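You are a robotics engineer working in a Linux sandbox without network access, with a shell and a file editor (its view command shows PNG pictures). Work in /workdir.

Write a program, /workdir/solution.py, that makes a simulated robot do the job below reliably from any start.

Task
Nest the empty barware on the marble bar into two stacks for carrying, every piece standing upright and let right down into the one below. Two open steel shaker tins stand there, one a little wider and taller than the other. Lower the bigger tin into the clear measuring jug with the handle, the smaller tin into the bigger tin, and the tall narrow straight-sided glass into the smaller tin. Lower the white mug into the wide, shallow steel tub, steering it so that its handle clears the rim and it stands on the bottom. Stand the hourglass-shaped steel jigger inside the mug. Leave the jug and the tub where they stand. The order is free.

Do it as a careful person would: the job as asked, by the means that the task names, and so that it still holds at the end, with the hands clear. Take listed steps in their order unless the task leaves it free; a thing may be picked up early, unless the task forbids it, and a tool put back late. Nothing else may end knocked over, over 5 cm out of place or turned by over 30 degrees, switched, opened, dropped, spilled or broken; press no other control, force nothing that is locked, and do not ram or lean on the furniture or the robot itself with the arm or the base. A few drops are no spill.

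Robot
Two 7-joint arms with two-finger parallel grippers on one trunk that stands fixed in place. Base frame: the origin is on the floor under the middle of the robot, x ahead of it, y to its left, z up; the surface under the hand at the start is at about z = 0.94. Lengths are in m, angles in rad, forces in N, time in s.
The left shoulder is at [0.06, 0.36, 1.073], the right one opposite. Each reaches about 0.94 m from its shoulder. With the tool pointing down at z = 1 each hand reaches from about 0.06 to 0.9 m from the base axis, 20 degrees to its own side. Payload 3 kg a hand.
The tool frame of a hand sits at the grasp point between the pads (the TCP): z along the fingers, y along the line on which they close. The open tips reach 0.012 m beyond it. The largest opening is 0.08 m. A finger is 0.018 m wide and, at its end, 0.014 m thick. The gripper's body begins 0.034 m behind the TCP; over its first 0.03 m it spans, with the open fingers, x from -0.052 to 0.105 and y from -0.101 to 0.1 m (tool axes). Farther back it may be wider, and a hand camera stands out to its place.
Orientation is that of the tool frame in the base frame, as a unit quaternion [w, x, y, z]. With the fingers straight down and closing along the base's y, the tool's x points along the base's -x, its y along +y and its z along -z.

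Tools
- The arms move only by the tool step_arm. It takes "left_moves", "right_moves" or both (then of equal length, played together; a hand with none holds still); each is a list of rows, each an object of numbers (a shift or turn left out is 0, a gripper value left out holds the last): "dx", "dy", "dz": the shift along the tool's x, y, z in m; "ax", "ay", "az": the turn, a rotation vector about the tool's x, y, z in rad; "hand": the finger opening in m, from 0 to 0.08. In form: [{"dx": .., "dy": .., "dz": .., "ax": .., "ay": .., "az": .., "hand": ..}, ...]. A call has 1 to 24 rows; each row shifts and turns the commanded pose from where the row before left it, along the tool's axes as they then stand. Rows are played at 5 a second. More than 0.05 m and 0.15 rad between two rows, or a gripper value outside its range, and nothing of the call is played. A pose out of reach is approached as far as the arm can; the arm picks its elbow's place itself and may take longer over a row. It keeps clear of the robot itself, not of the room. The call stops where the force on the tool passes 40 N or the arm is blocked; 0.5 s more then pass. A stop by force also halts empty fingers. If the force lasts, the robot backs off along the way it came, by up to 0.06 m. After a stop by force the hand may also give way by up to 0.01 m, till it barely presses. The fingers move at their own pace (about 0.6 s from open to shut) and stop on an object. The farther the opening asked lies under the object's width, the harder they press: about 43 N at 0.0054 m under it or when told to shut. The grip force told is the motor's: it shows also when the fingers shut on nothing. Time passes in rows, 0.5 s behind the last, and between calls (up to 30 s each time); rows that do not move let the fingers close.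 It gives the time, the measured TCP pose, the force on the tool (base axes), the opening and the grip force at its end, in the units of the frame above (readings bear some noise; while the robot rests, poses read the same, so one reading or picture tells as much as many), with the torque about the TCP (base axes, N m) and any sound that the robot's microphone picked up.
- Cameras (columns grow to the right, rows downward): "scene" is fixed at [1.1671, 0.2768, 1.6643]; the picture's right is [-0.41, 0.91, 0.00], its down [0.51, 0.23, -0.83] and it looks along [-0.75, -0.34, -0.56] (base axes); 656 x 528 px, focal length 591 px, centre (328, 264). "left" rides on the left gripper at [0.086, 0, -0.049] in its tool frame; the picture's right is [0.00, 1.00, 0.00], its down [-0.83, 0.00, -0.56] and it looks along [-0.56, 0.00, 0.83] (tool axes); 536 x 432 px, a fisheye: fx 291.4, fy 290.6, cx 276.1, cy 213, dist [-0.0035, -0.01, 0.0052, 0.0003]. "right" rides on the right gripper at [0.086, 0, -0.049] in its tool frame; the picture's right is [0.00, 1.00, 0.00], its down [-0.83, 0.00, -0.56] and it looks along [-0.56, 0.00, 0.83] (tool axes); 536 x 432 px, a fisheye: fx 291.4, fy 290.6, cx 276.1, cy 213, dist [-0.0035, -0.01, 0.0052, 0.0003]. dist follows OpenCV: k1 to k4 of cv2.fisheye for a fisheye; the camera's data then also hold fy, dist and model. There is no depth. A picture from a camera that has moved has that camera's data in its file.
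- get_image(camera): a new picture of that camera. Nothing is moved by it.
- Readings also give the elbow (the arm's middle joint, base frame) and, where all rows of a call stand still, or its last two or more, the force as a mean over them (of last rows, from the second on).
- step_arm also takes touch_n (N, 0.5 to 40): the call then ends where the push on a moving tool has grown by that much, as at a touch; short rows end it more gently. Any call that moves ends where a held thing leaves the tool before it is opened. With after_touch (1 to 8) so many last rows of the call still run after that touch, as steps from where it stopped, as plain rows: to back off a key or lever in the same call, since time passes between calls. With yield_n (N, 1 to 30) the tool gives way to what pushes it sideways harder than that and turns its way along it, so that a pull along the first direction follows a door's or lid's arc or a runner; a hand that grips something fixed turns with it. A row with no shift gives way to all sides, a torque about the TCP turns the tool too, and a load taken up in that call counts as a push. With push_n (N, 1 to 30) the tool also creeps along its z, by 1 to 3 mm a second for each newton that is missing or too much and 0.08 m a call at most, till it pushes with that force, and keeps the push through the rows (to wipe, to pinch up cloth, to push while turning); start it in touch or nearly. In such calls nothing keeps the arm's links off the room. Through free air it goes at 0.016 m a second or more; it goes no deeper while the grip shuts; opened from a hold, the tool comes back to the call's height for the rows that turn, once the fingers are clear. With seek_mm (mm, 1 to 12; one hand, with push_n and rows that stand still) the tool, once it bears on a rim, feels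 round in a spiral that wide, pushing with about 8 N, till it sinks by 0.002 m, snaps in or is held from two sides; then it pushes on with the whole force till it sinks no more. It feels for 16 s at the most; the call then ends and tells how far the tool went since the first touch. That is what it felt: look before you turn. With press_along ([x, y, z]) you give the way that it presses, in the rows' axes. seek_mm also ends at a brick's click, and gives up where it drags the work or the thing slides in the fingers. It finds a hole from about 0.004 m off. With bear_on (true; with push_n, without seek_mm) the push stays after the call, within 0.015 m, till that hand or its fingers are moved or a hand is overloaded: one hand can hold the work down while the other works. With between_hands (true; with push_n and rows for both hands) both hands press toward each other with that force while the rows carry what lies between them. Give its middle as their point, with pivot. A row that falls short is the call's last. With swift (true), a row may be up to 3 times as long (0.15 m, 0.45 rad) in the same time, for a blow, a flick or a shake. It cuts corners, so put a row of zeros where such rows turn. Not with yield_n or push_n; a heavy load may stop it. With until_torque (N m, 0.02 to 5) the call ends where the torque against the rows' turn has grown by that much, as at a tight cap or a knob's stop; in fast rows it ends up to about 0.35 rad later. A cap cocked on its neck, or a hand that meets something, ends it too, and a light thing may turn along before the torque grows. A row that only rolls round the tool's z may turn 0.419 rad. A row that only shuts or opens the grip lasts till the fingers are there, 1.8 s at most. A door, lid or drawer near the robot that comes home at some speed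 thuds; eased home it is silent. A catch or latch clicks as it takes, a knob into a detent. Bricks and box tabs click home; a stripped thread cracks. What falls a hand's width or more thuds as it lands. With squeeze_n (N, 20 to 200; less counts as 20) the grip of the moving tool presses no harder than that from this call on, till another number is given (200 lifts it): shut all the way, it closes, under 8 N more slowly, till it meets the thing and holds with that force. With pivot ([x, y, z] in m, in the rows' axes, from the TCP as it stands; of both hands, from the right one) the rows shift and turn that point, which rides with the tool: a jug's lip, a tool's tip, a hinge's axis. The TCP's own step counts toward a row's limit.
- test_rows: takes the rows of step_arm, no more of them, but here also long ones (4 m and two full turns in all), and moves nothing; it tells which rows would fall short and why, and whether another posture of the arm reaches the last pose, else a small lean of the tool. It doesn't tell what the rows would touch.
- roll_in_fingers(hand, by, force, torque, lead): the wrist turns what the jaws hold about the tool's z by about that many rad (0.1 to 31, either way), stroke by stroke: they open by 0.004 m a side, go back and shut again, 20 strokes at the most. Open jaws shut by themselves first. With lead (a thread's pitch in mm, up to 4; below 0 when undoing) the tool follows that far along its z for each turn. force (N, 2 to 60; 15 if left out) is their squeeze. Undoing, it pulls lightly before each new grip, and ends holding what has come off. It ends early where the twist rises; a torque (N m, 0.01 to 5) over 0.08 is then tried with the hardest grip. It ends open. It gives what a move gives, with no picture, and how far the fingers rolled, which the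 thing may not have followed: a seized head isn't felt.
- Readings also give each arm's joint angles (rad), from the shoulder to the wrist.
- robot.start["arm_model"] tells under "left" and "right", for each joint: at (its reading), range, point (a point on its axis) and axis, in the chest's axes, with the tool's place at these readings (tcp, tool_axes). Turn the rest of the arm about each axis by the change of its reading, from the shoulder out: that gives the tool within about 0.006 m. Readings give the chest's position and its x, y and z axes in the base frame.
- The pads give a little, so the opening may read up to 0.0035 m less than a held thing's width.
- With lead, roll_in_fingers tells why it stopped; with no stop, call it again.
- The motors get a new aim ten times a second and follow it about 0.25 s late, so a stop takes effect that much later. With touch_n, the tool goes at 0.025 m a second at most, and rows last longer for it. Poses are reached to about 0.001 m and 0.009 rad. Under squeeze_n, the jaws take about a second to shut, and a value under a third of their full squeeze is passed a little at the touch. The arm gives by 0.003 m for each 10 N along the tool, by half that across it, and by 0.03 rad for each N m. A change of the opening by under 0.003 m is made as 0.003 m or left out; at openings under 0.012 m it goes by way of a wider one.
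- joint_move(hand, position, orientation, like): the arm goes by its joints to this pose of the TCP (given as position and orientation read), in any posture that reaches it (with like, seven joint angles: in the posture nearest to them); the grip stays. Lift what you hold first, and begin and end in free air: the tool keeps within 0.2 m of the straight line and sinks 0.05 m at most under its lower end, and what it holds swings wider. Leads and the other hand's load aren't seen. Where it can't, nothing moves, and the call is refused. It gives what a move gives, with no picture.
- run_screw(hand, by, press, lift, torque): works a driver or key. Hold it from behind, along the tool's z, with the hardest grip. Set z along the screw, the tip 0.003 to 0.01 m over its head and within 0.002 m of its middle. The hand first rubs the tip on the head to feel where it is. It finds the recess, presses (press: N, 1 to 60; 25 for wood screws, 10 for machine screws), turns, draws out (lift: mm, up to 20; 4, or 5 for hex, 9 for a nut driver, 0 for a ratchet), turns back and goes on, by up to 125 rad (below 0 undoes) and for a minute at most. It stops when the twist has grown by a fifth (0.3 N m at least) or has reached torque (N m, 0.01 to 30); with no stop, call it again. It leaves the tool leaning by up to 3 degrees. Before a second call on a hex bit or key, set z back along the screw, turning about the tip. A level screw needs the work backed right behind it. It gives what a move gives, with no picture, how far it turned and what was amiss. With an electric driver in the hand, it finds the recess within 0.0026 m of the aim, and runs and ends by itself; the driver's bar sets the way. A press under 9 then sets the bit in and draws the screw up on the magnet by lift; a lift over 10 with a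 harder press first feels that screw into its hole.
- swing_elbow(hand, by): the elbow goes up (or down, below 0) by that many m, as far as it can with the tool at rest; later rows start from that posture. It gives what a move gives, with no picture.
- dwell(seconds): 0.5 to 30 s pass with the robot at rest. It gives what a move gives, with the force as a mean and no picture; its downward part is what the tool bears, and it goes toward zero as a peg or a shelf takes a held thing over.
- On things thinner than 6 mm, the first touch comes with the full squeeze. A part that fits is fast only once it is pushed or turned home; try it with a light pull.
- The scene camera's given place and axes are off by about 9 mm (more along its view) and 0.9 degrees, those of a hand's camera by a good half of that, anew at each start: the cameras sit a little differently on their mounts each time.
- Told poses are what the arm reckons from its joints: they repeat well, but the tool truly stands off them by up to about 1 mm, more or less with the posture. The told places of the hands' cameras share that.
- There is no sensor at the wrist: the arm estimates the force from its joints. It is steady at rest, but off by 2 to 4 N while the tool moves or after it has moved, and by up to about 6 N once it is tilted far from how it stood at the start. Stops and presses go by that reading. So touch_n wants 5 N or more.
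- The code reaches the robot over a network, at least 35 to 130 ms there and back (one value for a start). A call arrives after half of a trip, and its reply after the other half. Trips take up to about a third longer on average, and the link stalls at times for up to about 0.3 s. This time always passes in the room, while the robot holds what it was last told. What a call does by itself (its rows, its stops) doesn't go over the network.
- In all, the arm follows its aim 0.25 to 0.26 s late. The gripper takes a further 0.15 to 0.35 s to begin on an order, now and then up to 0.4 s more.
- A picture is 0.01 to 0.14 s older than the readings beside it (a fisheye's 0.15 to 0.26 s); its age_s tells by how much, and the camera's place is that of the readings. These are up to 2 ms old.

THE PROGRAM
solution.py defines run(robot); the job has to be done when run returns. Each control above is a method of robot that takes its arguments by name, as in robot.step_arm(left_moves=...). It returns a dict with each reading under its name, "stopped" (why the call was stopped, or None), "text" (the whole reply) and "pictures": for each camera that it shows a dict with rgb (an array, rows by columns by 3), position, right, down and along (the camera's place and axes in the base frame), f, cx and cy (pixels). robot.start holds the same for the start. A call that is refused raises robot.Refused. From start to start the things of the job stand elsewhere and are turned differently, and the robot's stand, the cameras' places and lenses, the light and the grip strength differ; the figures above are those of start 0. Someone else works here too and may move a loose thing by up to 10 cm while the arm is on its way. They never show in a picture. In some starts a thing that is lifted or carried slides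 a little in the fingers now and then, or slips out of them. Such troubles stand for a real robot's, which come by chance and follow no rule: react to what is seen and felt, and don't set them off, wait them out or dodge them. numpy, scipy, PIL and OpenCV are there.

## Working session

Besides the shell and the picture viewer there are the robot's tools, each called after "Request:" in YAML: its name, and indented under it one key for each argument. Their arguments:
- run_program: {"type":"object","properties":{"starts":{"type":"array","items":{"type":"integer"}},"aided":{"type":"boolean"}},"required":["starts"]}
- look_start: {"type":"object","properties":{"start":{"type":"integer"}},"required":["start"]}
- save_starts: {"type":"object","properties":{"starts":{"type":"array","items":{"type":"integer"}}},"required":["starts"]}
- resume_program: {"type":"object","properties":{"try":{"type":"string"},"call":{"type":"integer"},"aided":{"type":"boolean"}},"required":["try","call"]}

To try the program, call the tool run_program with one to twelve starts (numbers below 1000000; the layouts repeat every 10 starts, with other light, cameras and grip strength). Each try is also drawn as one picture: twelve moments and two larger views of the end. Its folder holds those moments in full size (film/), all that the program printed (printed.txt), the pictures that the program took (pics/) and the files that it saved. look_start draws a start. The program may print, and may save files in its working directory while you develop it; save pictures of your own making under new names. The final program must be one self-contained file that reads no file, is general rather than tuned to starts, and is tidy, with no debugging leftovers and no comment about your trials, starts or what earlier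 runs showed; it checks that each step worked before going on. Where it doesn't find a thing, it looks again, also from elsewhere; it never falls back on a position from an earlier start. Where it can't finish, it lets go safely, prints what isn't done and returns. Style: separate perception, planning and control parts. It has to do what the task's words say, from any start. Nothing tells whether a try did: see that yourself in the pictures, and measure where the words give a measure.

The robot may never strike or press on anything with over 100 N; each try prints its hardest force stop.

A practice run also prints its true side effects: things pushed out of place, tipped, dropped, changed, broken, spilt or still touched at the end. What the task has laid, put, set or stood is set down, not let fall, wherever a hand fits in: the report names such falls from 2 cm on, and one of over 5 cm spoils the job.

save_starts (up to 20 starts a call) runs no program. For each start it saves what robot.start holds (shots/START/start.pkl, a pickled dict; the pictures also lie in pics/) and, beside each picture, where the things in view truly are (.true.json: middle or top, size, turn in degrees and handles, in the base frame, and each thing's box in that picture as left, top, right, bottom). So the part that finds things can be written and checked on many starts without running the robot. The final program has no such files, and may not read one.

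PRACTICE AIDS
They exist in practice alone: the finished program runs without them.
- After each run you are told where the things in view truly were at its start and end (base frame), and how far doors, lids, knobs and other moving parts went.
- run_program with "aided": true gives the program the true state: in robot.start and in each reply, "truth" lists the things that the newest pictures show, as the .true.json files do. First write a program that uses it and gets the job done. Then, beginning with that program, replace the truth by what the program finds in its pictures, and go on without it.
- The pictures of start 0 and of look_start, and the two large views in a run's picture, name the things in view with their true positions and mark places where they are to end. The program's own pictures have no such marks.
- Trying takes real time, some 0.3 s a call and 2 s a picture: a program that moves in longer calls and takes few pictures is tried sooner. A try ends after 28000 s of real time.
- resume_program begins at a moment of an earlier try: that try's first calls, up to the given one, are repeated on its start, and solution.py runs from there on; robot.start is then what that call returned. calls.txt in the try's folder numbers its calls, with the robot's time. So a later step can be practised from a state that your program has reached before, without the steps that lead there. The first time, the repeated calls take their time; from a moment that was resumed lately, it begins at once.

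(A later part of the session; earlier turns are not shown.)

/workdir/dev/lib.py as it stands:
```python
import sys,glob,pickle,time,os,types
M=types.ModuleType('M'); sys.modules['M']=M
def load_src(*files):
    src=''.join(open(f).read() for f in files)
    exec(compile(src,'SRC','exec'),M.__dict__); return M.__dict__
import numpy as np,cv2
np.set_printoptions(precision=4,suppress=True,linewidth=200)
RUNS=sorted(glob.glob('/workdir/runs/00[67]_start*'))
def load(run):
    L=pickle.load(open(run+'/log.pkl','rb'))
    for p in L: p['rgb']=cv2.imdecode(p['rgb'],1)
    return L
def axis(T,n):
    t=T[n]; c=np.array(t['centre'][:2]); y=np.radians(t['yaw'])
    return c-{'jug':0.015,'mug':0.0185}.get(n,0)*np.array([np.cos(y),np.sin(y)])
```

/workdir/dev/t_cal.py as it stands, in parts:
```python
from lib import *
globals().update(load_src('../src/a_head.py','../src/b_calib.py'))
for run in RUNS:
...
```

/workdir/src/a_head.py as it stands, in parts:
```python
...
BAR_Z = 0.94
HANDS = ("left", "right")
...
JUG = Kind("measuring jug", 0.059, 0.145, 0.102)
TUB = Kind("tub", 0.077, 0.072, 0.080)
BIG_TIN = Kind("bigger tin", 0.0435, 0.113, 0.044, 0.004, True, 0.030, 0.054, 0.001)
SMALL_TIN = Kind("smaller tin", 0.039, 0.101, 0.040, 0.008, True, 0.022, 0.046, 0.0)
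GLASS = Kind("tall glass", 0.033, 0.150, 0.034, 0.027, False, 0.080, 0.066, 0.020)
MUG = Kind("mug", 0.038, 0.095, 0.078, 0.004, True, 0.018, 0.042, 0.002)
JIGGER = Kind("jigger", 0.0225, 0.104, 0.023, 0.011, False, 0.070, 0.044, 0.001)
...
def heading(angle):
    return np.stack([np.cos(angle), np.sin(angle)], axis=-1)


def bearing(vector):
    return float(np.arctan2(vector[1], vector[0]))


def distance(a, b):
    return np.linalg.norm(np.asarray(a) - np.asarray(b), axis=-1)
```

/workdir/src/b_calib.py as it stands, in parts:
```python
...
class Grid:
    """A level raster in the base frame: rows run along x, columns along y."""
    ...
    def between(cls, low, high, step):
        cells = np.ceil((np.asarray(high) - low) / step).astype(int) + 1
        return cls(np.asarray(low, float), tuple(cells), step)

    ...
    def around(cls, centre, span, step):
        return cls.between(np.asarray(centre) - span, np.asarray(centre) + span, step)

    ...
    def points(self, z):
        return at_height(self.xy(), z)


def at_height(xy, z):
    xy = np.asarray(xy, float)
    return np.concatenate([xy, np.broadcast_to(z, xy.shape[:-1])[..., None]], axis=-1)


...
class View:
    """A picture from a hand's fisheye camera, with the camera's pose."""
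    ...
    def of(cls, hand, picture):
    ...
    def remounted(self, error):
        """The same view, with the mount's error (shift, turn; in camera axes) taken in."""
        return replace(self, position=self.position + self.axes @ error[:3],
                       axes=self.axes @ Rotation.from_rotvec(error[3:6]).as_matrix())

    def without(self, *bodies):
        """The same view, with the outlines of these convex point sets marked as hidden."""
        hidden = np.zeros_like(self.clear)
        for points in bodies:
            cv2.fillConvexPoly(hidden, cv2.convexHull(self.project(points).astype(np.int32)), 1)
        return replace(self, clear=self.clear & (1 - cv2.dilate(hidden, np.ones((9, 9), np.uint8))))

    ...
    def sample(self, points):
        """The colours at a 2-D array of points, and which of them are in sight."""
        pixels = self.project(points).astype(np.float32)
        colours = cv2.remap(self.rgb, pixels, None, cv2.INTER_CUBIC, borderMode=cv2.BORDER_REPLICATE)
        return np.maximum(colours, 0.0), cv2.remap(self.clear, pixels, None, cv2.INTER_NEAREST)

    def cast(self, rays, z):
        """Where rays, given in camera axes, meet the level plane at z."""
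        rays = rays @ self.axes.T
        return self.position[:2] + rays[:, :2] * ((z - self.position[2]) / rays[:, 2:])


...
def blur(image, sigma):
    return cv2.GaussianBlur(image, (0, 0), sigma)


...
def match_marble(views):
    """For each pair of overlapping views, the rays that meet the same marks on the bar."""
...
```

```bash
cd /workdir/dev; cat > t_cal2.py <<'E'
from lib import *
globals().update(load_src('../src/a_head.py','../src/b_calib.py'))
for run in RUNS:
    L=load(run); V=[View.of(p['cam'],p) for p in L if p['tag']=='survey']
    pairs=match_marble(V)
    def bend(r,e):
        ac=np.hypot(r[:,0],r[:,1]); th=np.arctan2(ac,r[:,2]); u=r[:,:2]/ac[:,None]*th[:,None]
        u=u*(1+e[0]+e[3]*th[:,None]**2)+e[1:3]; th=np.linalg.norm(u,axis=1)
        return np.c_[u/th[:,None]*np.sin(th)[:,None],np.cos(th)]
    out=[]
    for name,mask in (('base',[]),('f',[6]),('fc',[6,7,8]),('fck',[6,7,8,9]),('off',[10,11,12]),('offrot',[10,11,12,13,14,15]),('all',[6,7,8,10,11,12,13,14,15])):
        idx=list(range(6))+mask; sp=np.array([.005]*3+[.01]*3+[.01]*4+[.001]*3+[.002]*3)
        def gaps(x):
            e=np.zeros((2,16)); e[:,idx]=x.reshape(2,-1); 
            F=[]
            for v in V:
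                k=e[HANDS.index(v.hand)]; w=v.remounted(k); F.append(replace(w,position=w.position+k[10:13],axes=Rotation.from_rotvec(k[13:16]).as_matrix()@w.axes))
            I=[e[HANDS.index(v.hand),6:10] for v in V]
            return [F[i].cast(bend(a,I[i]),BAR_Z)-F[j].cast(bend(b,I[j]),BAR_Z) for i,j,a,b in pairs]
        s=np.tile(sp[idx],2); x=np.zeros(len(s))
        f=lambda x: np.r_[1000*np.vstack(gaps(x)).ravel(),0.3*x/s]
        for loss,sc in (("soft_l1", 2.0), ("cauchy", 0.7)): x=least_squares(f,x,loss=loss,f_scale=sc,x_scale=s,max_nfev=15).x
        out.append('%s %.2f'%(name,1000*np.median(np.linalg.norm(np.vstack(gaps(x)),axis=1))))
        if name=='fc': out.append(str(x.reshape(2,-1)[:,6:].ravel()))
    print(run[-7:],*out)
E
python3 t_cal2.py
cat > t_rect.py <<'E'
from lib import *
globals().update(load_src('../src/a_head.py','../src/b_calib.py'))
KN={'big':BIG_TIN,'small':SMALL_TIN,'glass':GLASS,'mug':MUG,'jigger':JIGGER,'jug':JUG,'tub':TUB}
rows=[]
for n in ('jug','glass','jigger','small'):
  for run in RUNS[3],RUNS[5]:
    L=load(run); E=pickle.load(open(run+'/cal.pkl','rb')); S=[p for p in L if p['tag']=='survey']
    V=[View.of(p['cam'],p).remounted(E[p['cam']]) for p in S]; T=S[-1]['truth']; k=KN[n]; a=axis(T,n)
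    g=Grid.around(a,k.radius*1.7,k.radius*1.7/90); ims=[]
    for v in sorted(V,key=lambda v:distance(v.position[:2],a)):
        c,s=v.sample(g.points(BAR_Z+k.height))
        if s.mean()>0.7: ims.append(np.clip(c[:180,:180]*1.5,0,255))
    ims=(ims+[np.zeros((180,180,3))]*8)[:8]; rows.append(np.hstack(ims))
cv2.imwrite('../v/r.png',np.vstack(rows)[...,::-1].astype(np.uint8))
E
python3 t_rect.py
```

```text
_start1 base 0.94 f 0.93 fc 0.92 [ 0.0005 -0.0042 -0.0018 -0.0009 -0.0078 -0.0034] fck 0.89 off 0.90 offrot 0.85 all 0.81
_start3 base 0.84 f 0.84 fc 0.83 [-0.0013  0.0008 -0.0015 -0.0021 -0.0058 -0.0056] fck 0.82 off 0.83 offrot 0.77 all 0.75
_start9 base 0.55 f 0.54 fc 0.53 [ 0.0008 -0.0029 -0.0023 -0.0013 -0.0026 -0.0037] fck 0.52 off 0.50 offrot 0.49 all 0.48
start20 base 1.06 f 1.06 fc 1.05 [-0.0016 -0.0073  0.0007  0.0009 -0.0033 -0.0014] fck 1.00 off 0.98 offrot 0.93 all 0.90
start22 base 0.89 f 0.89 fc 0.88 [ 0.0005 -0.0018  0.     -0.0014 -0.0066 -0.0007] fck 0.88 off 0.79 offrot 0.77 all 0.76
start24 base 0.73 f 0.74 fc 0.73 [-0.0026 -0.0039 -0.0045 -0.0005 -0.0002 -0.0021] fck 0.70 off 0.71 offrot 0.70 all 0.70
start25 base 0.65 f 0.64 fc 0.63 [ 0.0028 -0.0096  0.0013 -0.0014  0.0006 -0.0015] fck 0.61 off 0.62 offrot 0.59 all 0.56
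start26 base 0.84 f 0.84 fc 0.81 [ 0.0006 -0.0044 -0.0004  0.0007 -0.0052 -0.0012] fck 0.80 off 0.83 offrot 0.77 all 0.71
start27 base 1.02 f 1.02 fc 0.99 [-0.0004 -0.0024 -0.0002 -0.0016 -0.0111 -0.0033] fck 0.97 off 0.95 offrot 0.93 all 0.90
start28 base 0.60 f 0.59 fc 0.57 [ 0.0018 -0.0059 -0.0046 -0.0004 -0.0022 -0.0039] fck 0.56 off 0.58 offrot 0.53 all 0.50
```

View /workdir/v/r.png

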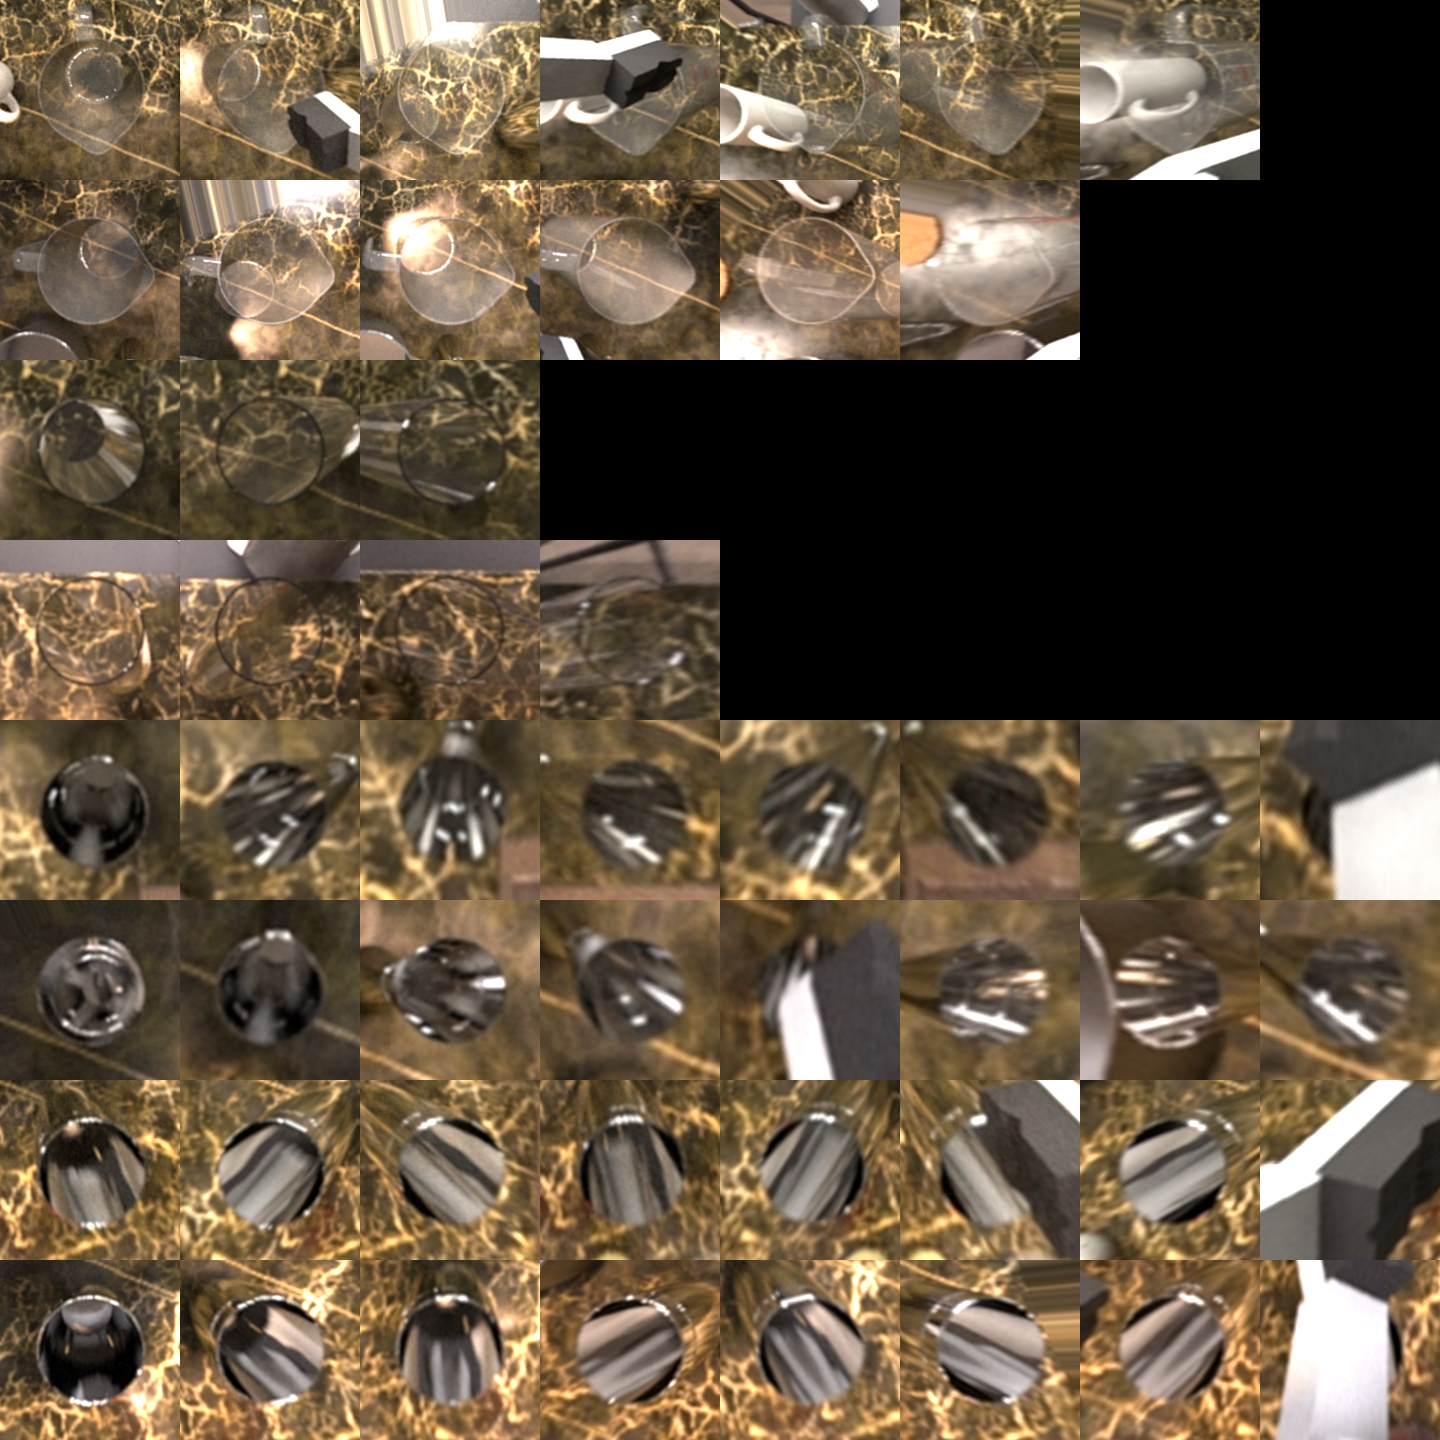

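```bash
cd /workdir/dev; cat > feat.py <<'E'
def box(low, high):
    return np.array(list(product(*zip(low, high))), float)
def finger_bodies(opening):
    tip = box((-0.010, 0.0, -0.008), (0.010, 0.015, 0.013))
    root = np.vstack([tip[::2], box((-0.012, 0.0, -0.036), (0.012, 0.029, -0.018))])
    return [(part + [0.0, opening / 2, 0.0]) * [1.0, side, 1.0] for part in (tip, root) for side in (-1, 1)]
def mkview(p,E,held=None):
    v=View.of(p['cam'],p).remounted(E[p['cam']]).without(*[p['tcp']+b@p['R'].T for b in finger_bodies(p['w'])])
    if held:
        ring=heading(np.arange(24)*np.pi/12); top=p['tcp'][2]+held.grip_depth
        v=v.without(np.vstack([at_height(p['tcp'][:2]+ring*held.radius*(1-0.3*t*t*('tin' in held.name)),top-t*held.height) for t in np.linspace(0,1,6)]))
    return v
def cues(colours,s=1.0):
    logs=np.log(colours+8.0)
    shade=blur(logs.mean(axis=2),s); tint=blur(logs[...,2]-0.5*(logs[...,0]+logs[...,1]),1.3*s)
    def grad(i): return cv2.Sobel(i,-1,0,1,scale=1/8)+1j*cv2.Sobel(i,-1,1,0,scale=1/8)
    def hess(i):
        xx,yy,xy=(cv2.Sobel(i,-1,a,b,scale=1/4) for a,b in ((0,2),(2,0),(1,1)))
        return xx+yy,xx-yy+2j*xy
    g=grad(shade); c=grad(tint); tr,h=hess(shade)
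    e=np.abs(g)**2
    out={}
    out['edge']=(g*g/(blur(e,2.0)*0.7+0.3*e+0.01**2),2)
    out['tint']=(-c/np.sqrt(np.abs(c)**2+0.012**2),1)
    out['lum']=(-g/np.sqrt(e+0.05**2),1)
    n=np.sqrt(0.5*blur(np.abs(h)**2,3.0)+0.5*np.abs(h)**2+0.005**2)
    out['dark']=(h/n*(tr>0),2); out['light']=(-h/n*(tr<0),2)
    # vein-free channel
    m=colours.mean(axis=2); hp=lambda i:i-blur(i,3.0)
    r=hp(colours[...,0]); b=hp(colours[...,2]); k=blur(r*b,12)/(blur(r*r,12)+1.0)
    pale=(colours[...,2]-np.minimum(k,0.7)*colours[...,0])
    tb,hb=hess(blur(colours[...,2],s)); trr,hr=hess(blur(colours[...,0],s)); k=np.minimum(k,0.65)
    tr2,h2=tb-k*trr,hb-k*hr
    n=np.sqrt(0.5*blur(np.abs(h2)**2,3.0)+0.5*np.abs(h2)**2+0.2**2)
    out['plight']=(-h2/n*(tr2<0),2); out['pdark']=(h2/n*(tr2>0),2)
    return out
def ring_kernel(r,step,order,wid=0.0008):
    n=int(r/step)+4; o=np.arange(-n,n+1)*step; z=o[:,None]+1j*o[None]
    k=np.exp(-0.5*((np.abs(z)-r)/wid)**2); k/=k.sum()
    return k*np.exp(1j*order*np.angle(z))
def corr(f,k):
    return cv2.filter2D(np.ascontiguousarray(f.real,np.float32),-1,k.real.astype(np.float32),borderType=0)+cv2.filter2D(np.ascontiguousarray(f.imag,np.float32),-1,k.imag.astype(np.float32),borderType=0)
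def fields(V,g,z,s=1.0):
    P=g.points(z); F={}; W=np.zeros(g.shape,np.float32)
    for v in V:
        c,seen=v.sample(P); d=P-v.position; w=cv2.erode(seen,np.ones((7,7),np.uint8))*np.clip((-d[...,2]/np.linalg.norm(d,axis=2)-0.45)/0.3,0,1)
        if w.max()==0: continue
        W+=w
        for k,(f,o) in cues(c,s).items(): F[k]=(F.get(k,(0,))[0]+f*w,o)
    return F,W
KN={'big':BIG_TIN,'small':SMALL_TIN,'glass':GLASS,'mug':MUG,'jigger':JIGGER,'jug':JUG,'tub':TUB}
E
cat > t_prof.py <<'E'
from lib import *
globals().update(load_src('../src/a_head.py','../src/b_calib.py','feat.py'))
DR=np.arange(-6,5)*0.001; R={}
for run in RUNS:
    L=load(run); E=pickle.load(open(run+'/cal.pkl','rb')); S=[p for p in L if p['tag']=='survey']
    V=[mkview(p,E) for p in S]
    for n,k in KN.items():
      for mode in ('survey','close'):
        ps=S if mode=='survey' else [p for p in L if p['tag'] in ('look:'+n,)][-1:]
        if not ps: continue
        a=axis(ps[-1]['truth'],n); g=Grid.around(a,k.radius+0.015,0.001); F,W=fields(V if mode=='survey' else [mkview(p,E) for p in ps],g,BAR_Z+k.height)
        z=(g.xy()-a)@[1,1j]
        for c,(f,o) in F.items():
            val=(f*np.exp(-1j*o*np.angle(z))).real
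            R.setdefault((n,mode,c),[]).append([(lambda m:val[m].sum()/W[m].sum())(np.abs(np.abs(z)-k.radius-d)<0.0007) for d in DR])
np.set_printoptions(precision=2,floatmode='fixed',sign=' ')
print(DR*1000)
for k,v in R.items():
    if np.abs(np.mean(v,0)).max()>0.25: print('%-28s'%(' '.join(k)),np.mean(v,0))
E
python3 t_prof.py
```

```text
[-6.00 -5.00 -4.00 -3.00 -2.00 -1.00  0.00  1.00  2.00  3.00  4.00]
big survey edge              [ 0.17  0.16  0.18  0.36  0.65  0.77  0.60  0.51  0.53  0.38  0.16]
big survey tint              [-0.00  0.05  0.08  0.11  0.15  0.29  0.56  0.74  0.81  0.77  0.61]
big survey lum               [ 0.14  0.09 -0.08 -0.36 -0.53 -0.54 -0.31  0.12  0.41  0.42  0.24]
big survey dark              [ 0.08  0.18  0.35  0.49  0.40  0.16  0.02  0.04  0.19  0.35  0.31]
big survey light             [ 0.09  0.07  0.04  0.05  0.15  0.41  0.68  0.63  0.29  0.07 -0.00]
big survey plight            [ 0.06  0.06  0.07  0.09  0.17  0.41  0.68  0.58  0.21  0.03 -0.01]
big survey pdark             [ 0.06  0.11  0.23  0.36  0.32  0.12  0.01  0.05  0.31  0.57  0.54]
big close edge               [ 0.31  0.27  0.28  0.39  0.58  0.70  0.63  0.62  0.57  0.39  0.22]
big close tint               [-0.23 -0.21 -0.15 -0.03  0.14  0.41  0.68  0.86  0.91  0.84  0.62]
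big close lum                [ 0.04 -0.03 -0.13 -0.33 -0.53 -0.55 -0.28  0.12  0.38  0.37  0.22]
big close dark               [ 0.16  0.20  0.28  0.44  0.47  0.28  0.10  0.09  0.26  0.35  0.26]
big close light              [ 0.10  0.10  0.09  0.11  0.17  0.36  0.63  0.57  0.28  0.10  0.03]
big close plight             [ 0.05  0.09  0.13  0.17  0.26  0.49  0.72  0.57  0.21  0.03 -0.01]
big close pdark              [ 0.13  0.14  0.19  0.29  0.29  0.14  0.04  0.14  0.47  0.67  0.55]
small survey edge            [ 0.16  0.14  0.18  0.35  0.60  0.66  0.52  0.44  0.41  0.28  0.13]
small survey tint            [ 0.02  0.07  0.14  0.21  0.31  0.49  0.71  0.83  0.87  0.82  0.65]
small survey lum             [ 0.20  0.11 -0.12 -0.35 -0.49 -0.44 -0.21  0.12  0.32  0.32  0.17]
small survey dark            [ 0.13  0.24  0.38  0.43  0.28  0.08  0.02  0.06  0.18  0.29  0.25]
small survey light           [ 0.05  0.02  0.01  0.05  0.21  0.45  0.61  0.48  0.22  0.05  0.01]
small survey plight          [ 0.06  0.06  0.08  0.13  0.26  0.49  0.59  0.39  0.10 -0.01 -0.03]
small survey pdark           [ 0.10  0.14  0.21  0.26  0.16  0.02 -0.00  0.10  0.36  0.59  0.54]
small close edge             [ 0.20  0.22  0.24  0.39  0.69  0.77  0.66  0.66  0.61  0.35  0.13]
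small close tint             [-0.05 -0.04  0.01  0.07  0.25  0.52  0.80  0.91  0.92  0.80  0.54]
small close lum              [-0.07 -0.04 -0.15 -0.42 -0.65 -0.60 -0.25  0.19  0.40  0.39  0.21]
small close dark             [ 0.07  0.12  0.32  0.55  0.50  0.22  0.06  0.10  0.30  0.40  0.27]
small close light            [ 0.14  0.12  0.07  0.04  0.15  0.47  0.75  0.60  0.25  0.07  0.02]
small close plight           [ 0.07  0.08  0.08  0.08  0.22  0.57  0.80  0.53  0.14  0.01 -0.02]
small close pdark            [ 0.09  0.11  0.21  0.35  0.30  0.09  0.02  0.15  0.52  0.71  0.52]
glass survey edge            [ 0.03  0.04  0.08  0.26  0.53  0.62  0.51  0.51  0.43  0.20  0.03]
glass survey tint            [-0.08 -0.20 -0.31 -0.28 -0.12  0.07  0.19  0.28  0.39  0.47  0.42]
glass survey lum             [-0.02 -0.01  0.07  0.29  0.49  0.46  0.13 -0.21 -0.30 -0.16 -0.02]
glass survey dark            [ 0.02  0.01  0.00 -0.00  0.08  0.37  0.59  0.40  0.12  0.02 -0.00]
glass survey light           [ 0.02  0.06  0.18  0.38  0.39  0.19  0.07  0.13  0.29  0.29  0.13]
glass survey plight          [-0.01 -0.03  0.02  0.21  0.36  0.31  0.21  0.23  0.23  0.10 -0.03]
glass close edge             [ 0.11  0.08  0.08  0.29  0.64  0.76  0.69  0.64  0.47  0.22  0.06]
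glass close tint             [ 0.10 -0.00 -0.21 -0.41 -0.41 -0.17  0.27  0.60  0.73  0.69  0.51]
glass close lum              [ 0.06  0.06  0.12  0.33  0.52  0.45  0.07 -0.30 -0.42 -0.23 -0.03]
glass close dark             [ 0.06  0.06  0.02  0.01  0.12  0.46  0.66  0.44  0.11 -0.01 -0.01]
glass close light            [ 0.05  0.05  0.17  0.41  0.43  0.22  0.09  0.23  0.39  0.33  0.12]
glass close plight           [ 0.03 -0.01 -0.02  0.07  0.23  0.37  0.44  0.36  0.14 -0.02 -0.07]
glass close pdark            [ 0.08  0.19  0.28  0.24  0.12  0.06  0.06  0.05  0.18  0.37  0.38]
mug survey edge              [ 0.18  0.34  0.67  0.98  0.97  0.59  0.41  0.72  1.08  1.04  0.64]
mug survey tint              [-0.06 -0.20 -0.38 -0.49 -0.43 -0.10  0.32  0.62  0.74  0.75  0.68]
mug survey lum               [-0.31 -0.51 -0.72 -0.85 -0.84 -0.55  0.09  0.70  0.88  0.86  0.71]
mug survey dark              [ 0.24  0.51  0.66  0.48  0.18  0.02  0.00  0.02  0.18  0.53  0.74]
mug survey light             [ 0.04  0.02  0.02  0.13  0.45  0.87  1.04  0.87  0.46  0.11  0.01]
mug survey plight            [ 0.03  0.00  0.01  0.09  0.38  0.87  1.07  0.82  0.36  0.06  0.01]
mug survey pdark             [ 0.20  0.48  0.68  0.58  0.25  0.03  0.00  0.05  0.30  0.70  0.83]
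mug close edge               [ 0.14  0.19  0.44  0.79  0.86  0.55  0.38  0.74  1.09  1.00  0.55]
mug close tint               [-0.10 -0.19 -0.34 -0.46 -0.44 -0.09  0.38  0.71  0.82  0.83  0.78]
mug close lum                [-0.25 -0.38 -0.60 -0.79 -0.83 -0.55  0.12  0.73  0.89  0.85  0.68]
mug close dark               [ 0.09  0.32  0.58  0.54  0.23  0.02  0.00  0.03  0.20  0.57  0.69]
mug close light              [ 0.05  0.02  0.00  0.05  0.30  0.77  1.02  0.89  0.46  0.09 -0.01]
mug close plight             [ 0.04  0.02  0.00  0.03  0.27  0.80  1.08  0.88  0.37  0.05  0.00]
mug close pdark              [ 0.08  0.31  0.60  0.64  0.31  0.04  0.00  0.04  0.31  0.75  0.82]
jigger survey edge           [-0.03 -0.04 -0.03  0.02  0.15  0.35  0.42  0.35  0.22  0.09  0.01]
jigger survey tint           [ 0.18  0.27  0.41  0.54  0.64  0.73  0.77  0.79  0.77  0.70  0.53]
jigger survey lum            [ 0.07  0.05 -0.01 -0.13 -0.25 -0.32 -0.28 -0.15 -0.02  0.04  0.02]
jigger survey light          [-0.01 -0.02 -0.03 -0.04 -0.00  0.12  0.25  0.29  0.21  0.09  0.02]
jigger survey pdark          [-0.01 -0.04 -0.06 -0.05 -0.03 -0.01  0.03  0.16  0.34  0.45  0.39]
jigger close edge            [ 0.19  0.12  0.03  0.02  0.19  0.49  0.50  0.36  0.20  0.06  0.01]
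jigger close tint            [ 0.16  0.22  0.36  0.51  0.65  0.79  0.85  0.86  0.82  0.67  0.42]
jigger close lum             [ 0.13  0.12  0.04 -0.15 -0.34 -0.48 -0.42 -0.20  0.00  0.09  0.08]
jigger close dark            [ 0.12  0.16  0.17  0.27  0.31  0.13  0.05  0.04  0.07  0.08  0.04]
jigger close light           [ 0.08  0.05 -0.00 -0.01  0.01  0.21  0.42  0.40  0.23  0.09 -0.01]
jigger close plight          [ 0.07  0.05  0.06  0.11  0.18  0.37  0.37  0.15  0.02 -0.02 -0.05]
jigger close pdark           [ 0.11  0.13  0.08  0.08  0.08  0.01  0.04  0.24  0.50  0.50  0.28]
jug survey edge              [ 0.06  0.07  0.15  0.35  0.51  0.46  0.46  0.58  0.55  0.33  0.15]
jug survey tint              [-0.05 -0.17 -0.31 -0.43 -0.42 -0.17  0.21  0.48  0.58  0.54  0.42]
jug survey lum               [ 0.02 -0.03 -0.16 -0.36 -0.46 -0.28  0.12  0.40  0.46  0.34  0.17]
jug survey dark              [ 0.05  0.14  0.29  0.36  0.22  0.05  0.01  0.10  0.31  0.38  0.25]
jug survey light             [ 0.02 -0.00 -0.02  0.00  0.17  0.52  0.63  0.40  0.11  0.01 -0.00]
jug survey plight            [-0.00 -0.03 -0.04  0.01  0.22  0.61  0.73  0.46  0.13  0.01 -0.02]
jug survey pdark             [ 0.07  0.20  0.35  0.39  0.22  0.04  0.01  0.11  0.37  0.48  0.36]
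tub survey edge              [ 0.37  0.46  0.55  0.59  0.57  0.56  0.63  0.74  0.80  0.76  0.58]
tub survey tint              [-0.05 -0.09 -0.13 -0.10  0.04  0.27  0.47  0.64  0.79  0.86  0.83]
tub survey lum               [-0.21 -0.25 -0.26 -0.23 -0.14  0.07  0.28  0.45  0.59  0.63  0.55]
tub survey dark              [ 0.25  0.29  0.29  0.24  0.19  0.16  0.13  0.12  0.21  0.37  0.49]
tub survey light             [ 0.18  0.22  0.29  0.38  0.48  0.55  0.58  0.55  0.41  0.23  0.08]
tub survey plight            [ 0.12  0.15  0.20  0.31  0.47  0.60  0.64  0.55  0.37  0.18  0.04]
tub survey pdark             [ 0.25  0.30  0.29  0.22  0.15  0.12  0.09  0.11  0.27  0.49  0.64]
```

```bash
cd /workdir/dev; cat > t_glob.py <<'E'
from lib import *
globals().update(load_src('../src/a_head.py','../src/b_calib.py','feat.py'))
WT={'glass':dict(edge=.3,dark=.55,tint=.15),'jigger':dict(edge=.35,tint=.45,light=.2),'jug':dict(edge=.3,plight=.5,tint=.2)}
def smap(V,g,n,z,s=1.0,prior=0.5):
    k=KN[n]; F,W=fields(V,g,z,s); den=corr(W+0j,ring_kernel(k.radius,g.step,0))
    return sum(w*corr(F[c][0],ring_kernel(k.radius+(0.0015 if c=='tint' else 0),g.step,F[c][1],0.0012 if c=='edge' else 0.0006)) for c,w in WT.get(n,dict(edge=.35,tint=.3,light=.35)).items())/(den+prior),den
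if __name__=='__main__':
  for run in RUNS:
    L=load(run); E=pickle.load(open(run+'/cal.pkl','rb')); S=[p for p in L if p['tag']=='survey']
    V=[mkview(p,E) for p in S]; T=S[-1]['truth']; g=Grid.between((0.1,-0.68),(1.02,0.68),0.0015); out=[]; t=time.time()
    for n,k in KN.items():
        s,den=smap(V,g,n,BAR_Z+k.height,0.7); d=distance(g.xy(),axis(T,n))
        i=np.unravel_index(np.where(d<0.01,s,-1).argmax(),s.shape)
        oth=np.min([distance(g.xy(),axis(T,m)) for m in KN],axis=0)
        j=np.unravel_index(np.where(d>0.015,s,-1).argmax(),s.shape); w=min(KN,key=lambda m:distance(axis(T,m),g.xy(j)))
        out.append('%s %.2f/%.2f%s/%.2f v%.0f e%.1f'%(n,s[i],s[j],w[:2] if oth[j]<0.03 else '--',s[oth>0.03].max(),den[i],d[i]*1000))
    print(run[-2:],' | '.join(out),round(time.time()-t))
E
python3 t_glob.py
```

```text
(no output)
```

```bash
cd /workdir/dev; sed -i "s/return M.__dict__/return {k:v for k,v in M.__dict__.items() if not k.startswith('__')}/" lib.py; python3 t_glob.py
```

```text
t1 big 0.48/0.20--/0.20 v5 e1.5 | small 0.69/0.56mu/0.21 v8 e2.1 | glass 0.44/0.24mu/0.20 v4 e1.1 | mug 0.68/0.39sm/0.18 v2 e1.4 | jigger 0.55/0.30--/0.30 v9 e0.7 | jug 0.67/0.16--/0.16 v7 e1.8 | tub 0.67/0.19tu/0.16 v9 e2.1 21
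t3 big 0.69/0.22mu/0.18 v8 e2.0 | small 0.60/0.66mu/0.20 v6 e2.0 | glass 0.41/0.20--/0.20 v5 e1.1 | mug 0.76/0.38sm/0.21 v4 e1.1 | jigger 0.48/0.25mu/0.25 v5 e3.5 | jug 0.67/0.16--/0.16 v7 e1.7 | tub 0.67/0.22tu/0.18 v7 e0.5 21
t9 big 0.70/0.25mu/0.20 v8 e1.0 | small 0.69/0.63mu/0.22 v7 e1.0 | glass 0.58/0.20--/0.20 v5 e1.8 | mug 0.79/0.42sm/0.23 v5 e0.6 | jigger 0.50/0.31sm/0.22 v5 e1.0 | jug 0.63/0.22--/0.22 v5 e0.8 | tub 0.65/0.17tu/0.17 v3 e2.9 20
20 big 0.61/0.22--/0.22 v8 e0.5 | small 0.57/0.61mu/0.23 v6 e1.4 | glass 0.54/0.17--/0.17 v4 e1.4 | mug 0.76/0.38sm/0.24 v6 e1.0 | jigger 0.54/0.28sm/0.22 v8 e2.1 | jug 0.57/0.14ju/0.14 v6 e1.3 | tub 0.67/0.20tu/0.15 v8 e1.4 20
22 big 0.66/0.22sm/0.22 v9 e0.0 | small 0.67/0.57mu/0.18 v8 e0.5 | glass 0.48/0.20--/0.20 v5 e0.7 | mug 0.76/0.44sm/0.19 v6 e1.2 | jigger 0.54/0.24sm/0.20 v7 e1.1 | jug 0.53/0.26--/0.26 v6 e1.0 | tub 0.72/0.20tu/0.19 v9 e1.4 19
24 big 0.59/0.20mu/0.18 v7 e0.7 | small 0.60/0.53mu/0.22 v8 e1.0 | glass 0.42/0.20--/0.20 v4 e0.5 | mug 0.62/0.38sm/0.19 v3 e0.5 | jigger 0.59/0.30sm/0.28 v9 e0.5 | jug 0.67/0.16ju/0.15 v6 e0.6 | tub 0.68/0.22tu/0.16 v8 e1.8 19
25 big 0.73/0.22mu/0.19 v6 e0.5 | small 0.64/0.63mu/0.26 v8 e0.5 | glass 0.54/0.23--/0.23 v4 e0.0 | mug 0.76/0.40sm/0.30 v6 e1.2 | jigger 0.53/0.27--/0.27 v8 e1.1 | jug 0.62/0.15--/0.15 v6 e1.0 | tub 0.71/0.22tu/0.15 v7 e2.5 20
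26 big 0.75/0.20sm/0.17 v4 e0.5 | small 0.70/0.53mu/0.24 v8 e1.1 | glass 0.55/0.21--/0.21 v5 e0.5 | mug 0.77/0.43sm/0.19 v5 e1.6 | jigger 0.57/0.28--/0.28 v9 e0.7 | jug 0.55/0.14ju/0.14 v5 e1.3 | tub 0.66/0.18tu/0.16 v9 e0.7 19
27 big 0.75/0.22mu/0.17 v4 e1.1 | small 0.71/0.63mu/0.19 v8 e1.0 | glass 0.50/0.19--/0.19 v5 e1.6 | mug 0.75/0.39sm/0.20 v5 e1.8 | jigger 0.58/0.30sm/0.22 v8 e1.1 | jug 0.65/0.16--/0.16 v8 e0.8 | tub 0.61/0.21tu/0.17 v6 e2.5 19
28 big 0.73/0.22mu/0.18 v6 e0.7 | small 0.69/0.66mu/0.18 v8 e1.0 | glass 0.40/0.19--/0.19 v3 e1.0 | mug 0.80/0.42sm/0.18 v5 e0.7 | jigger 0.41/0.26sm/0.23 v5 e0.0 | jug 0.58/0.16--/0.16 v6 e0.2 | tub 0.68/0.19tu/0.18 v9 e0.5 20
```

```bash
cd /workdir/dev; cat > t_loc.py <<'E'
from t_glob import *
HELD={'jug':'big','big':'small','small':'glass','tub':'mug','mug':'jigger'}
R={}
for run in RUNS:
    L=load(run); E=pickle.load(open(run+'/cal.pkl','rb'))
    for p in L:
        if ':' not in p['tag']: continue
        mode,n=p['tag'].split(':')
        if mode not in ('look','hover','over','after'): continue
        T=p['truth']; a=axis(T,n); k=KN[n]
        if distance(a,p['tcp'][:2])>0.15: continue
        v=mkview(p,E,KN[HELD[n]] if mode=='over' else None); g=Grid.around(p['tcp'][:2],0.12+k.radius,0.001)
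        s,den=smap([v],g,n,T[n]['foot_top_z'][1],1.0,0.2); d=distance(g.xy(),a)
        i=np.unravel_index(np.where(d<0.008,s,-1).argmax(),s.shape)
        sub=[0.5*(m-pl)/(m-2*s[i]+pl) for m,pl in ((s[i[0]-1,i[1]],s[i[0]+1,i[1]]),(s[i[0],i[1]-1],s[i[0],i[1]+1]))]
        e=g.xy(np.add(i,sub))-a; e=e@p['R'][:2,:2]
        R.setdefault((mode,n),[]).append((s[i],s[d>0.008].max(),den[i],*(e*1000)))
for k in sorted(R):
    v=np.array(R[k]); print('%-13s'%' '.join(k),' '.join('%2.0f/%2.0f'%(100*a,100*b) for a,b in v[:,:2]),'vis %.2f'%np.median(v[:,2]),'bias',v[:,3:].mean(0).round(1),'sd',v[:,3:].std(0).round(1),'max %.1f'%np.linalg.norm(v[:,3:],axis=1).max())
E
python3 t_loc.py
```

```text
after big     53/31 53/33 55/37 55/37 59/23 51/29 50/28 51/30 51/30 49/27 vis 1.00 bias [-0.5 -0.3] sd [0.7 0.9] max 2.2
after glass   50/28 55/26 49/31 48/30 53/27 47/27 48/26 55/24 63/28 48/34 vis 1.00 bias [-0.5  0.5] sd [0.8 1. ] max 2.1
after jigger  24/47 46/31 27/39 25/45 18/43 30/25 26/27 25/50 29/46 31/45 27/30 vis 1.00 bias [-2.9  0.3] sd [1.6 3.5] max 9.4
after mug     61/34 55/32 53/29 58/30 65/32 57/37 58/29 60/30 56/35 59/29 vis 0.95 bias [-0.6  0.2] sd [0.6 0.7] max 2.1
after small   45/36 41/33 37/34 39/33 43/30 37/34 36/35 46/33 39/32 43/33 vis 1.00 bias [-1.3 -0.1] sd [0.8 0.7] max 2.8
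hover big     50/18 55/24 54/26 57/19 54/22 48/29 52/22 59/22 64/27 59/30 59/31 vis 0.76 bias [-0.2  0.5] sd [0.6 0.8] max 1.8
hover glass   60/17 53/27 53/19 60/26 54/19 58/26 61/28 63/23 64/22 55/29 vis 0.80 bias [-0.7  0.4] sd [0.8 0.7] max 2.4
hover jigger  46/34 42/23 47/31 30/22 39/20 51/33 45/29 45/35 45/37 46/39 41/25 vis 0.81 bias [-1.1  0. ] sd [1.3 0.8] max 3.1
hover mug     62/28 58/26 53/26 61/25 62/30 65/26 33/25 55/25 60/25 55/29 58/22 vis 0.77 bias [-1.   0.2] sd [0.6 0.5] max 2.3
hover small   63/21 61/23 63/22 62/29 62/19 63/40 61/20 63/20 62/26 61/21 vis 0.78 bias [-0.8  0. ] sd [0.7 0.6] max 2.2
look big      58/26 56/25 58/24 61/23 73/27 60/24 60/22 60/25 69/36 68/32 65/33 vis 1.00 bias [-0.   0.4] sd [0.7 0.9] max 2.1
look glass    53/19 54/34 70/21 59/25 59/22 57/20 65/21 65/28 60/28 54/34 vis 1.00 bias [-0.6  0.3] sd [0.5 0.6] max 1.9
look jigger   54/27 49/37 50/31 48/27 48/29 62/36 57/32 51/33 56/30 62/27 49/37 vis 1.00 bias [-0.4 -0.1] sd [1.  0.8] max 2.5
look mug      67/34 68/31 71/38 72/31 67/34 68/34 66/27 66/30 67/27 67/37 71/30 vis 1.00 bias [-0.6 -0.1] sd [0.6 0.4] max 1.5
look small    67/27 67/22 68/28 59/35 69/23 71/38 74/21 68/22 70/32 64/23 vis 1.00 bias [-0.3 -0.2] sd [0.7 0.8] max 1.8
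over big      53/31 55/29 51/35 53/33 55/31 52/29 49/30 45/30 53/28 48/29 vis 0.56 bias [-0.3 -0.1] sd [0.6 0.9] max 1.9
over jug      53/19 52/20 60/24 60/23 58/25 61/44 50/22 57/24 65/18 63/52 vis 0.56 bias [-0.3  0.2] sd [0.5 1. ] max 2.0
over mug      56/34 51/25 51/34 51/37 58/37 53/39 50/33 51/33 47/43 57/26 vis 0.62 bias [0.2 0. ] sd [0.6 0.8] max 1.8
over small    45/34 49/32 49/34 51/32 46/32 47/43 53/30 43/29 48/27 49/31 vis 0.47 bias [ 3.1 -2.4] sd [0.7 1. ] max 4.8
over tub      59/28 66/33 46/28 47/32 60/31 58/31 51/43 51/32 55/28 51/43 vis 0.61 bias [-0.2 -0.4] sd [2.  0.7] max 3.6
```

```bash
cd /workdir/dev; cat > t_bare.py <<'E'
from t_glob import *
rows=[]
for run in RUNS[0],RUNS[2],RUNS[3],RUNS[8]:
    L=load(run); E=pickle.load(open(run+'/cal.pkl','rb')); S=[p for p in L if p['tag']=='survey']
    V=[mkview(p,E) for p in S]; g=Grid.between((0.1,-0.68),(1.05,0.68),0.003); P=g.points(BAR_Z)
    pats=[];cols=[]
    for v in V:
        c,seen=v.sample(P); d=P-v.position; w=cv2.erode(seen,np.ones((7,7),np.uint8))*(-d[...,2]/np.linalg.norm(d,axis=2)>0.55)
        sh=np.log(c.mean(2)+8); p=blur(sh,1.0)-blur(sh,3.0); p=p/np.sqrt(blur(p*p,3.0)+1e-5)
        pats.append(p*w); cols.append(np.where(w[...,None]>0,c,np.nan))
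    ag=np.sort([blur(a*b,4.0) for (a,u),(b,v) in combinations(zip(pats,V),2) if distance(u.position,v.position)<0.36],axis=0)
    med=np.nan_to_num(np.nanmedian(cols,axis=0)); lg=np.log(blur(med,3)+8); ch=lg-lg.mean(2,keepdims=True)
    flat=ag[-1]>0.55; dc=distance(ch,np.median(ch[flat],axis=0))
    G=lambda x:np.repeat(np.clip(x*255,0,255)[...,None],3,2)
    rows.append(np.hstack([np.clip(med*1.5,0,255),G(ag[-1]),np.clip(med*1.5,0,255)*(flat&(dc<0.25))[...,None]]))
cv2.imwrite('../v/r.png',np.vstack(rows)[...,::-1].astype(np.uint8))
E
python3 t_bare.py 2>/dev/null
```

```text
(no output)
```

View /workdir/v/r.png

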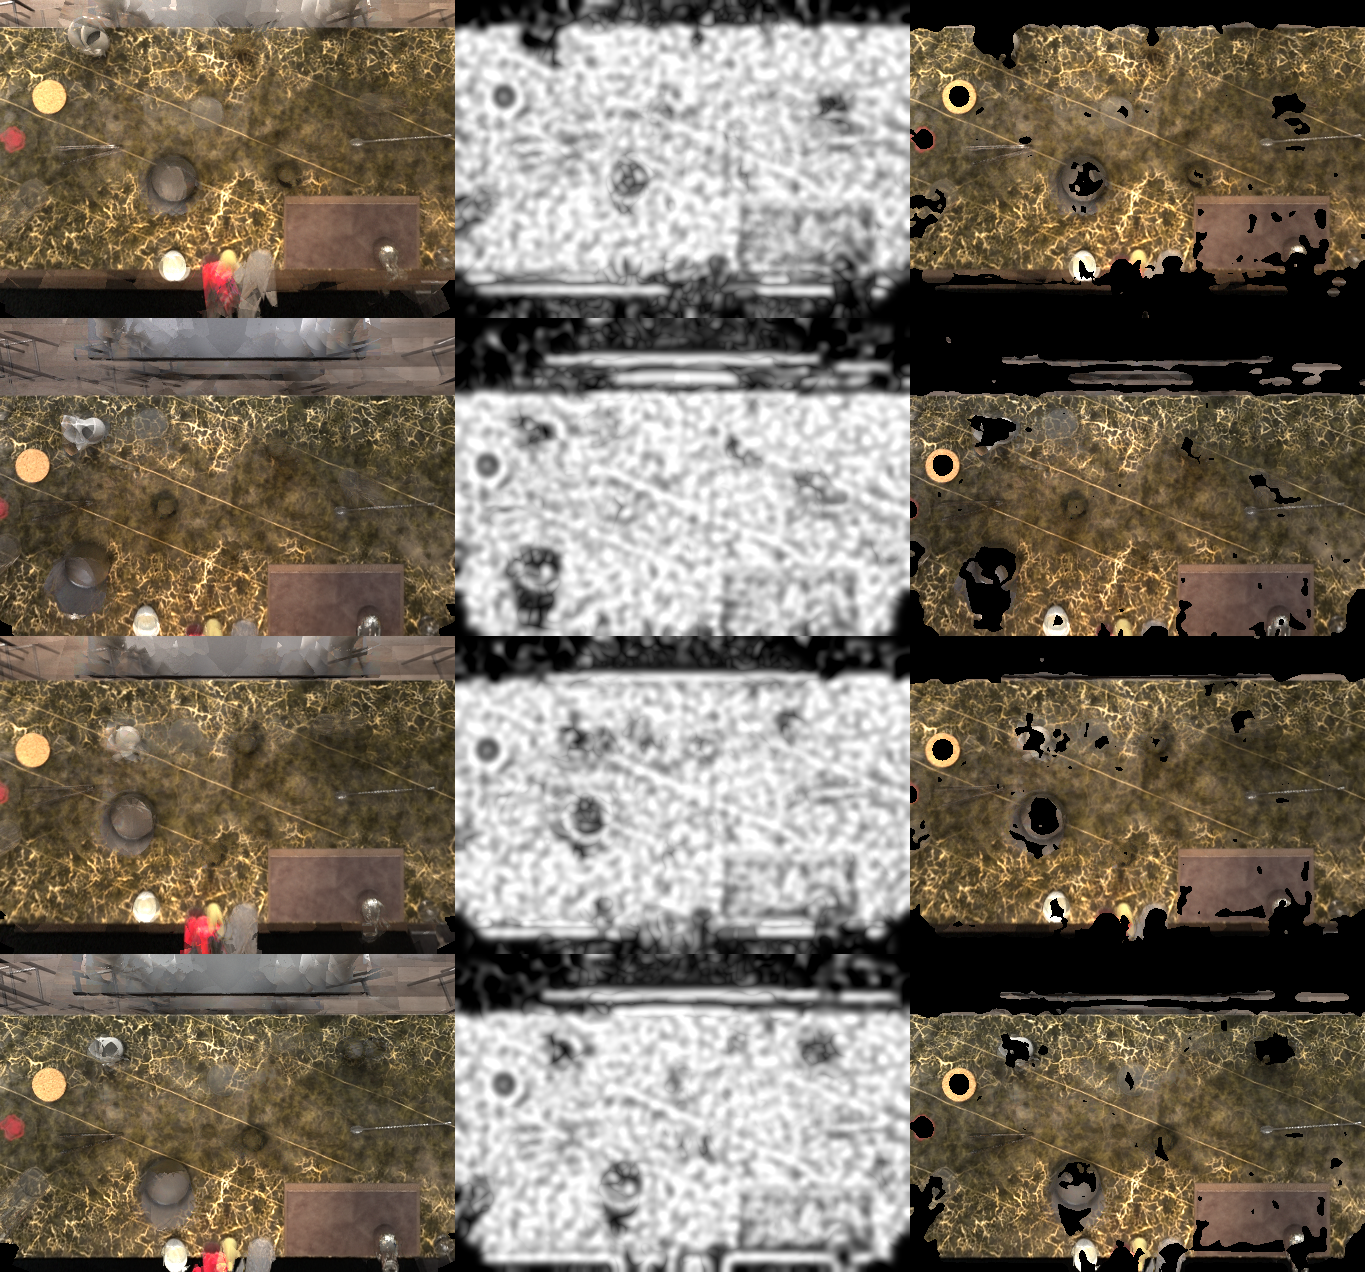

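```bash
cd /workdir/dev; cat > t_shape.py <<'E'
from t_glob import *
acc={}
for run in RUNS:
    L=load(run); E=pickle.load(open(run+'/cal.pkl','rb'))
    for n,tags,dz,key in (('jug',('survey',),0,'jug'),('jug',('survey',),-0.015,'jugh'),('mug',('survey',),-0.016,'mugh'),('tub',('survey',),0,'tub'),('jigger',('after:jigger',),0,'jig'),('small',('after:small',),0,'sm')):
        for p in L:
            if p['tag'] not in tags: continue
            T=p['truth']
            if n not in T: continue
            a=axis(T,n); v=mkview(p,E)
            if distance(v.position[:2],a)>0.2: continue
            sp=0.11 if 'survey' in tags else 0.055
            g=Grid.around((0,0),sp,sp/220); z=(g.xy()@[1,1j])*np.exp(1j*(np.radians(T[n]['yaw']) if 'survey' in tags else bearing(-p['R'][:2,0])))
            c,s=v.sample(at_height(a+np.stack([z.real,z.imag],-1),T[n]['foot_top_z'][1]+dz))
            acc.setdefault(key,[]).append(np.where(s[...,None]>0,c,np.nan)[:440,:440])
ims=[]
for k,v in acc.items():
    m=np.nan_to_num(np.nanmedian(v,0)); 
    if k in('jug','tub'):
        b=m[...,2].astype(np.float32); b=blur(b,1.5)-blur(b,5)
        ph=np.radians(np.arange(0,360,7.5)); rr=np.arange(0.054,0.082,0.00025); P=(heading(ph)[:,None]*rr[None,:,None]/0.0005+220).astype(np.float32)
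        print(k,(rr[cv2.remap(b,P[...,1],P[...,0],1).argmax(1)]*1000).round(1))
    ims.append(np.clip(m*255/np.percentile(m,99.8),0,255))
cv2.imwrite('../v/r.png',np.vstack([np.hstack(ims[:3]),np.hstack(ims[3:])])[...,::-1].astype(np.uint8))
E
python3 t_shape.py 2>/dev/null
```

```text
jug [59.5 59.5 59.3 59.5 59.3 59.3 59.3 59.  59.  59.  59.  59.  59.  59.  58.5 58.5 58.5 58.5 58.8 58.2 59.  60.8 63.8 68.  70.  68.  63.8 60.5 58.8 58.5 58.2 58.2 58.2 58.5 58.5 58.5 58.5 59.  59.
 59.  59.3 59.3 59.5 59.8 59.5 59.5 59.5 59.5]
tub [76.  74.5 75.  74.8 78.5 75.  77.3 75.8 76.  76.8 76.  77.8 71.5 71.5 72.  73.3 74.  74.8 75.  76.3 77.3 77.3 76.3 75.5 76.5 76.3 75.5 75.8 76.3 77.  76.5 76.3 77.3 75.3 76.  75.8 76.  76.8 76.
 76.3 76.8 76.8 76.  78.  75.3 75.3 75.  74.8]
```

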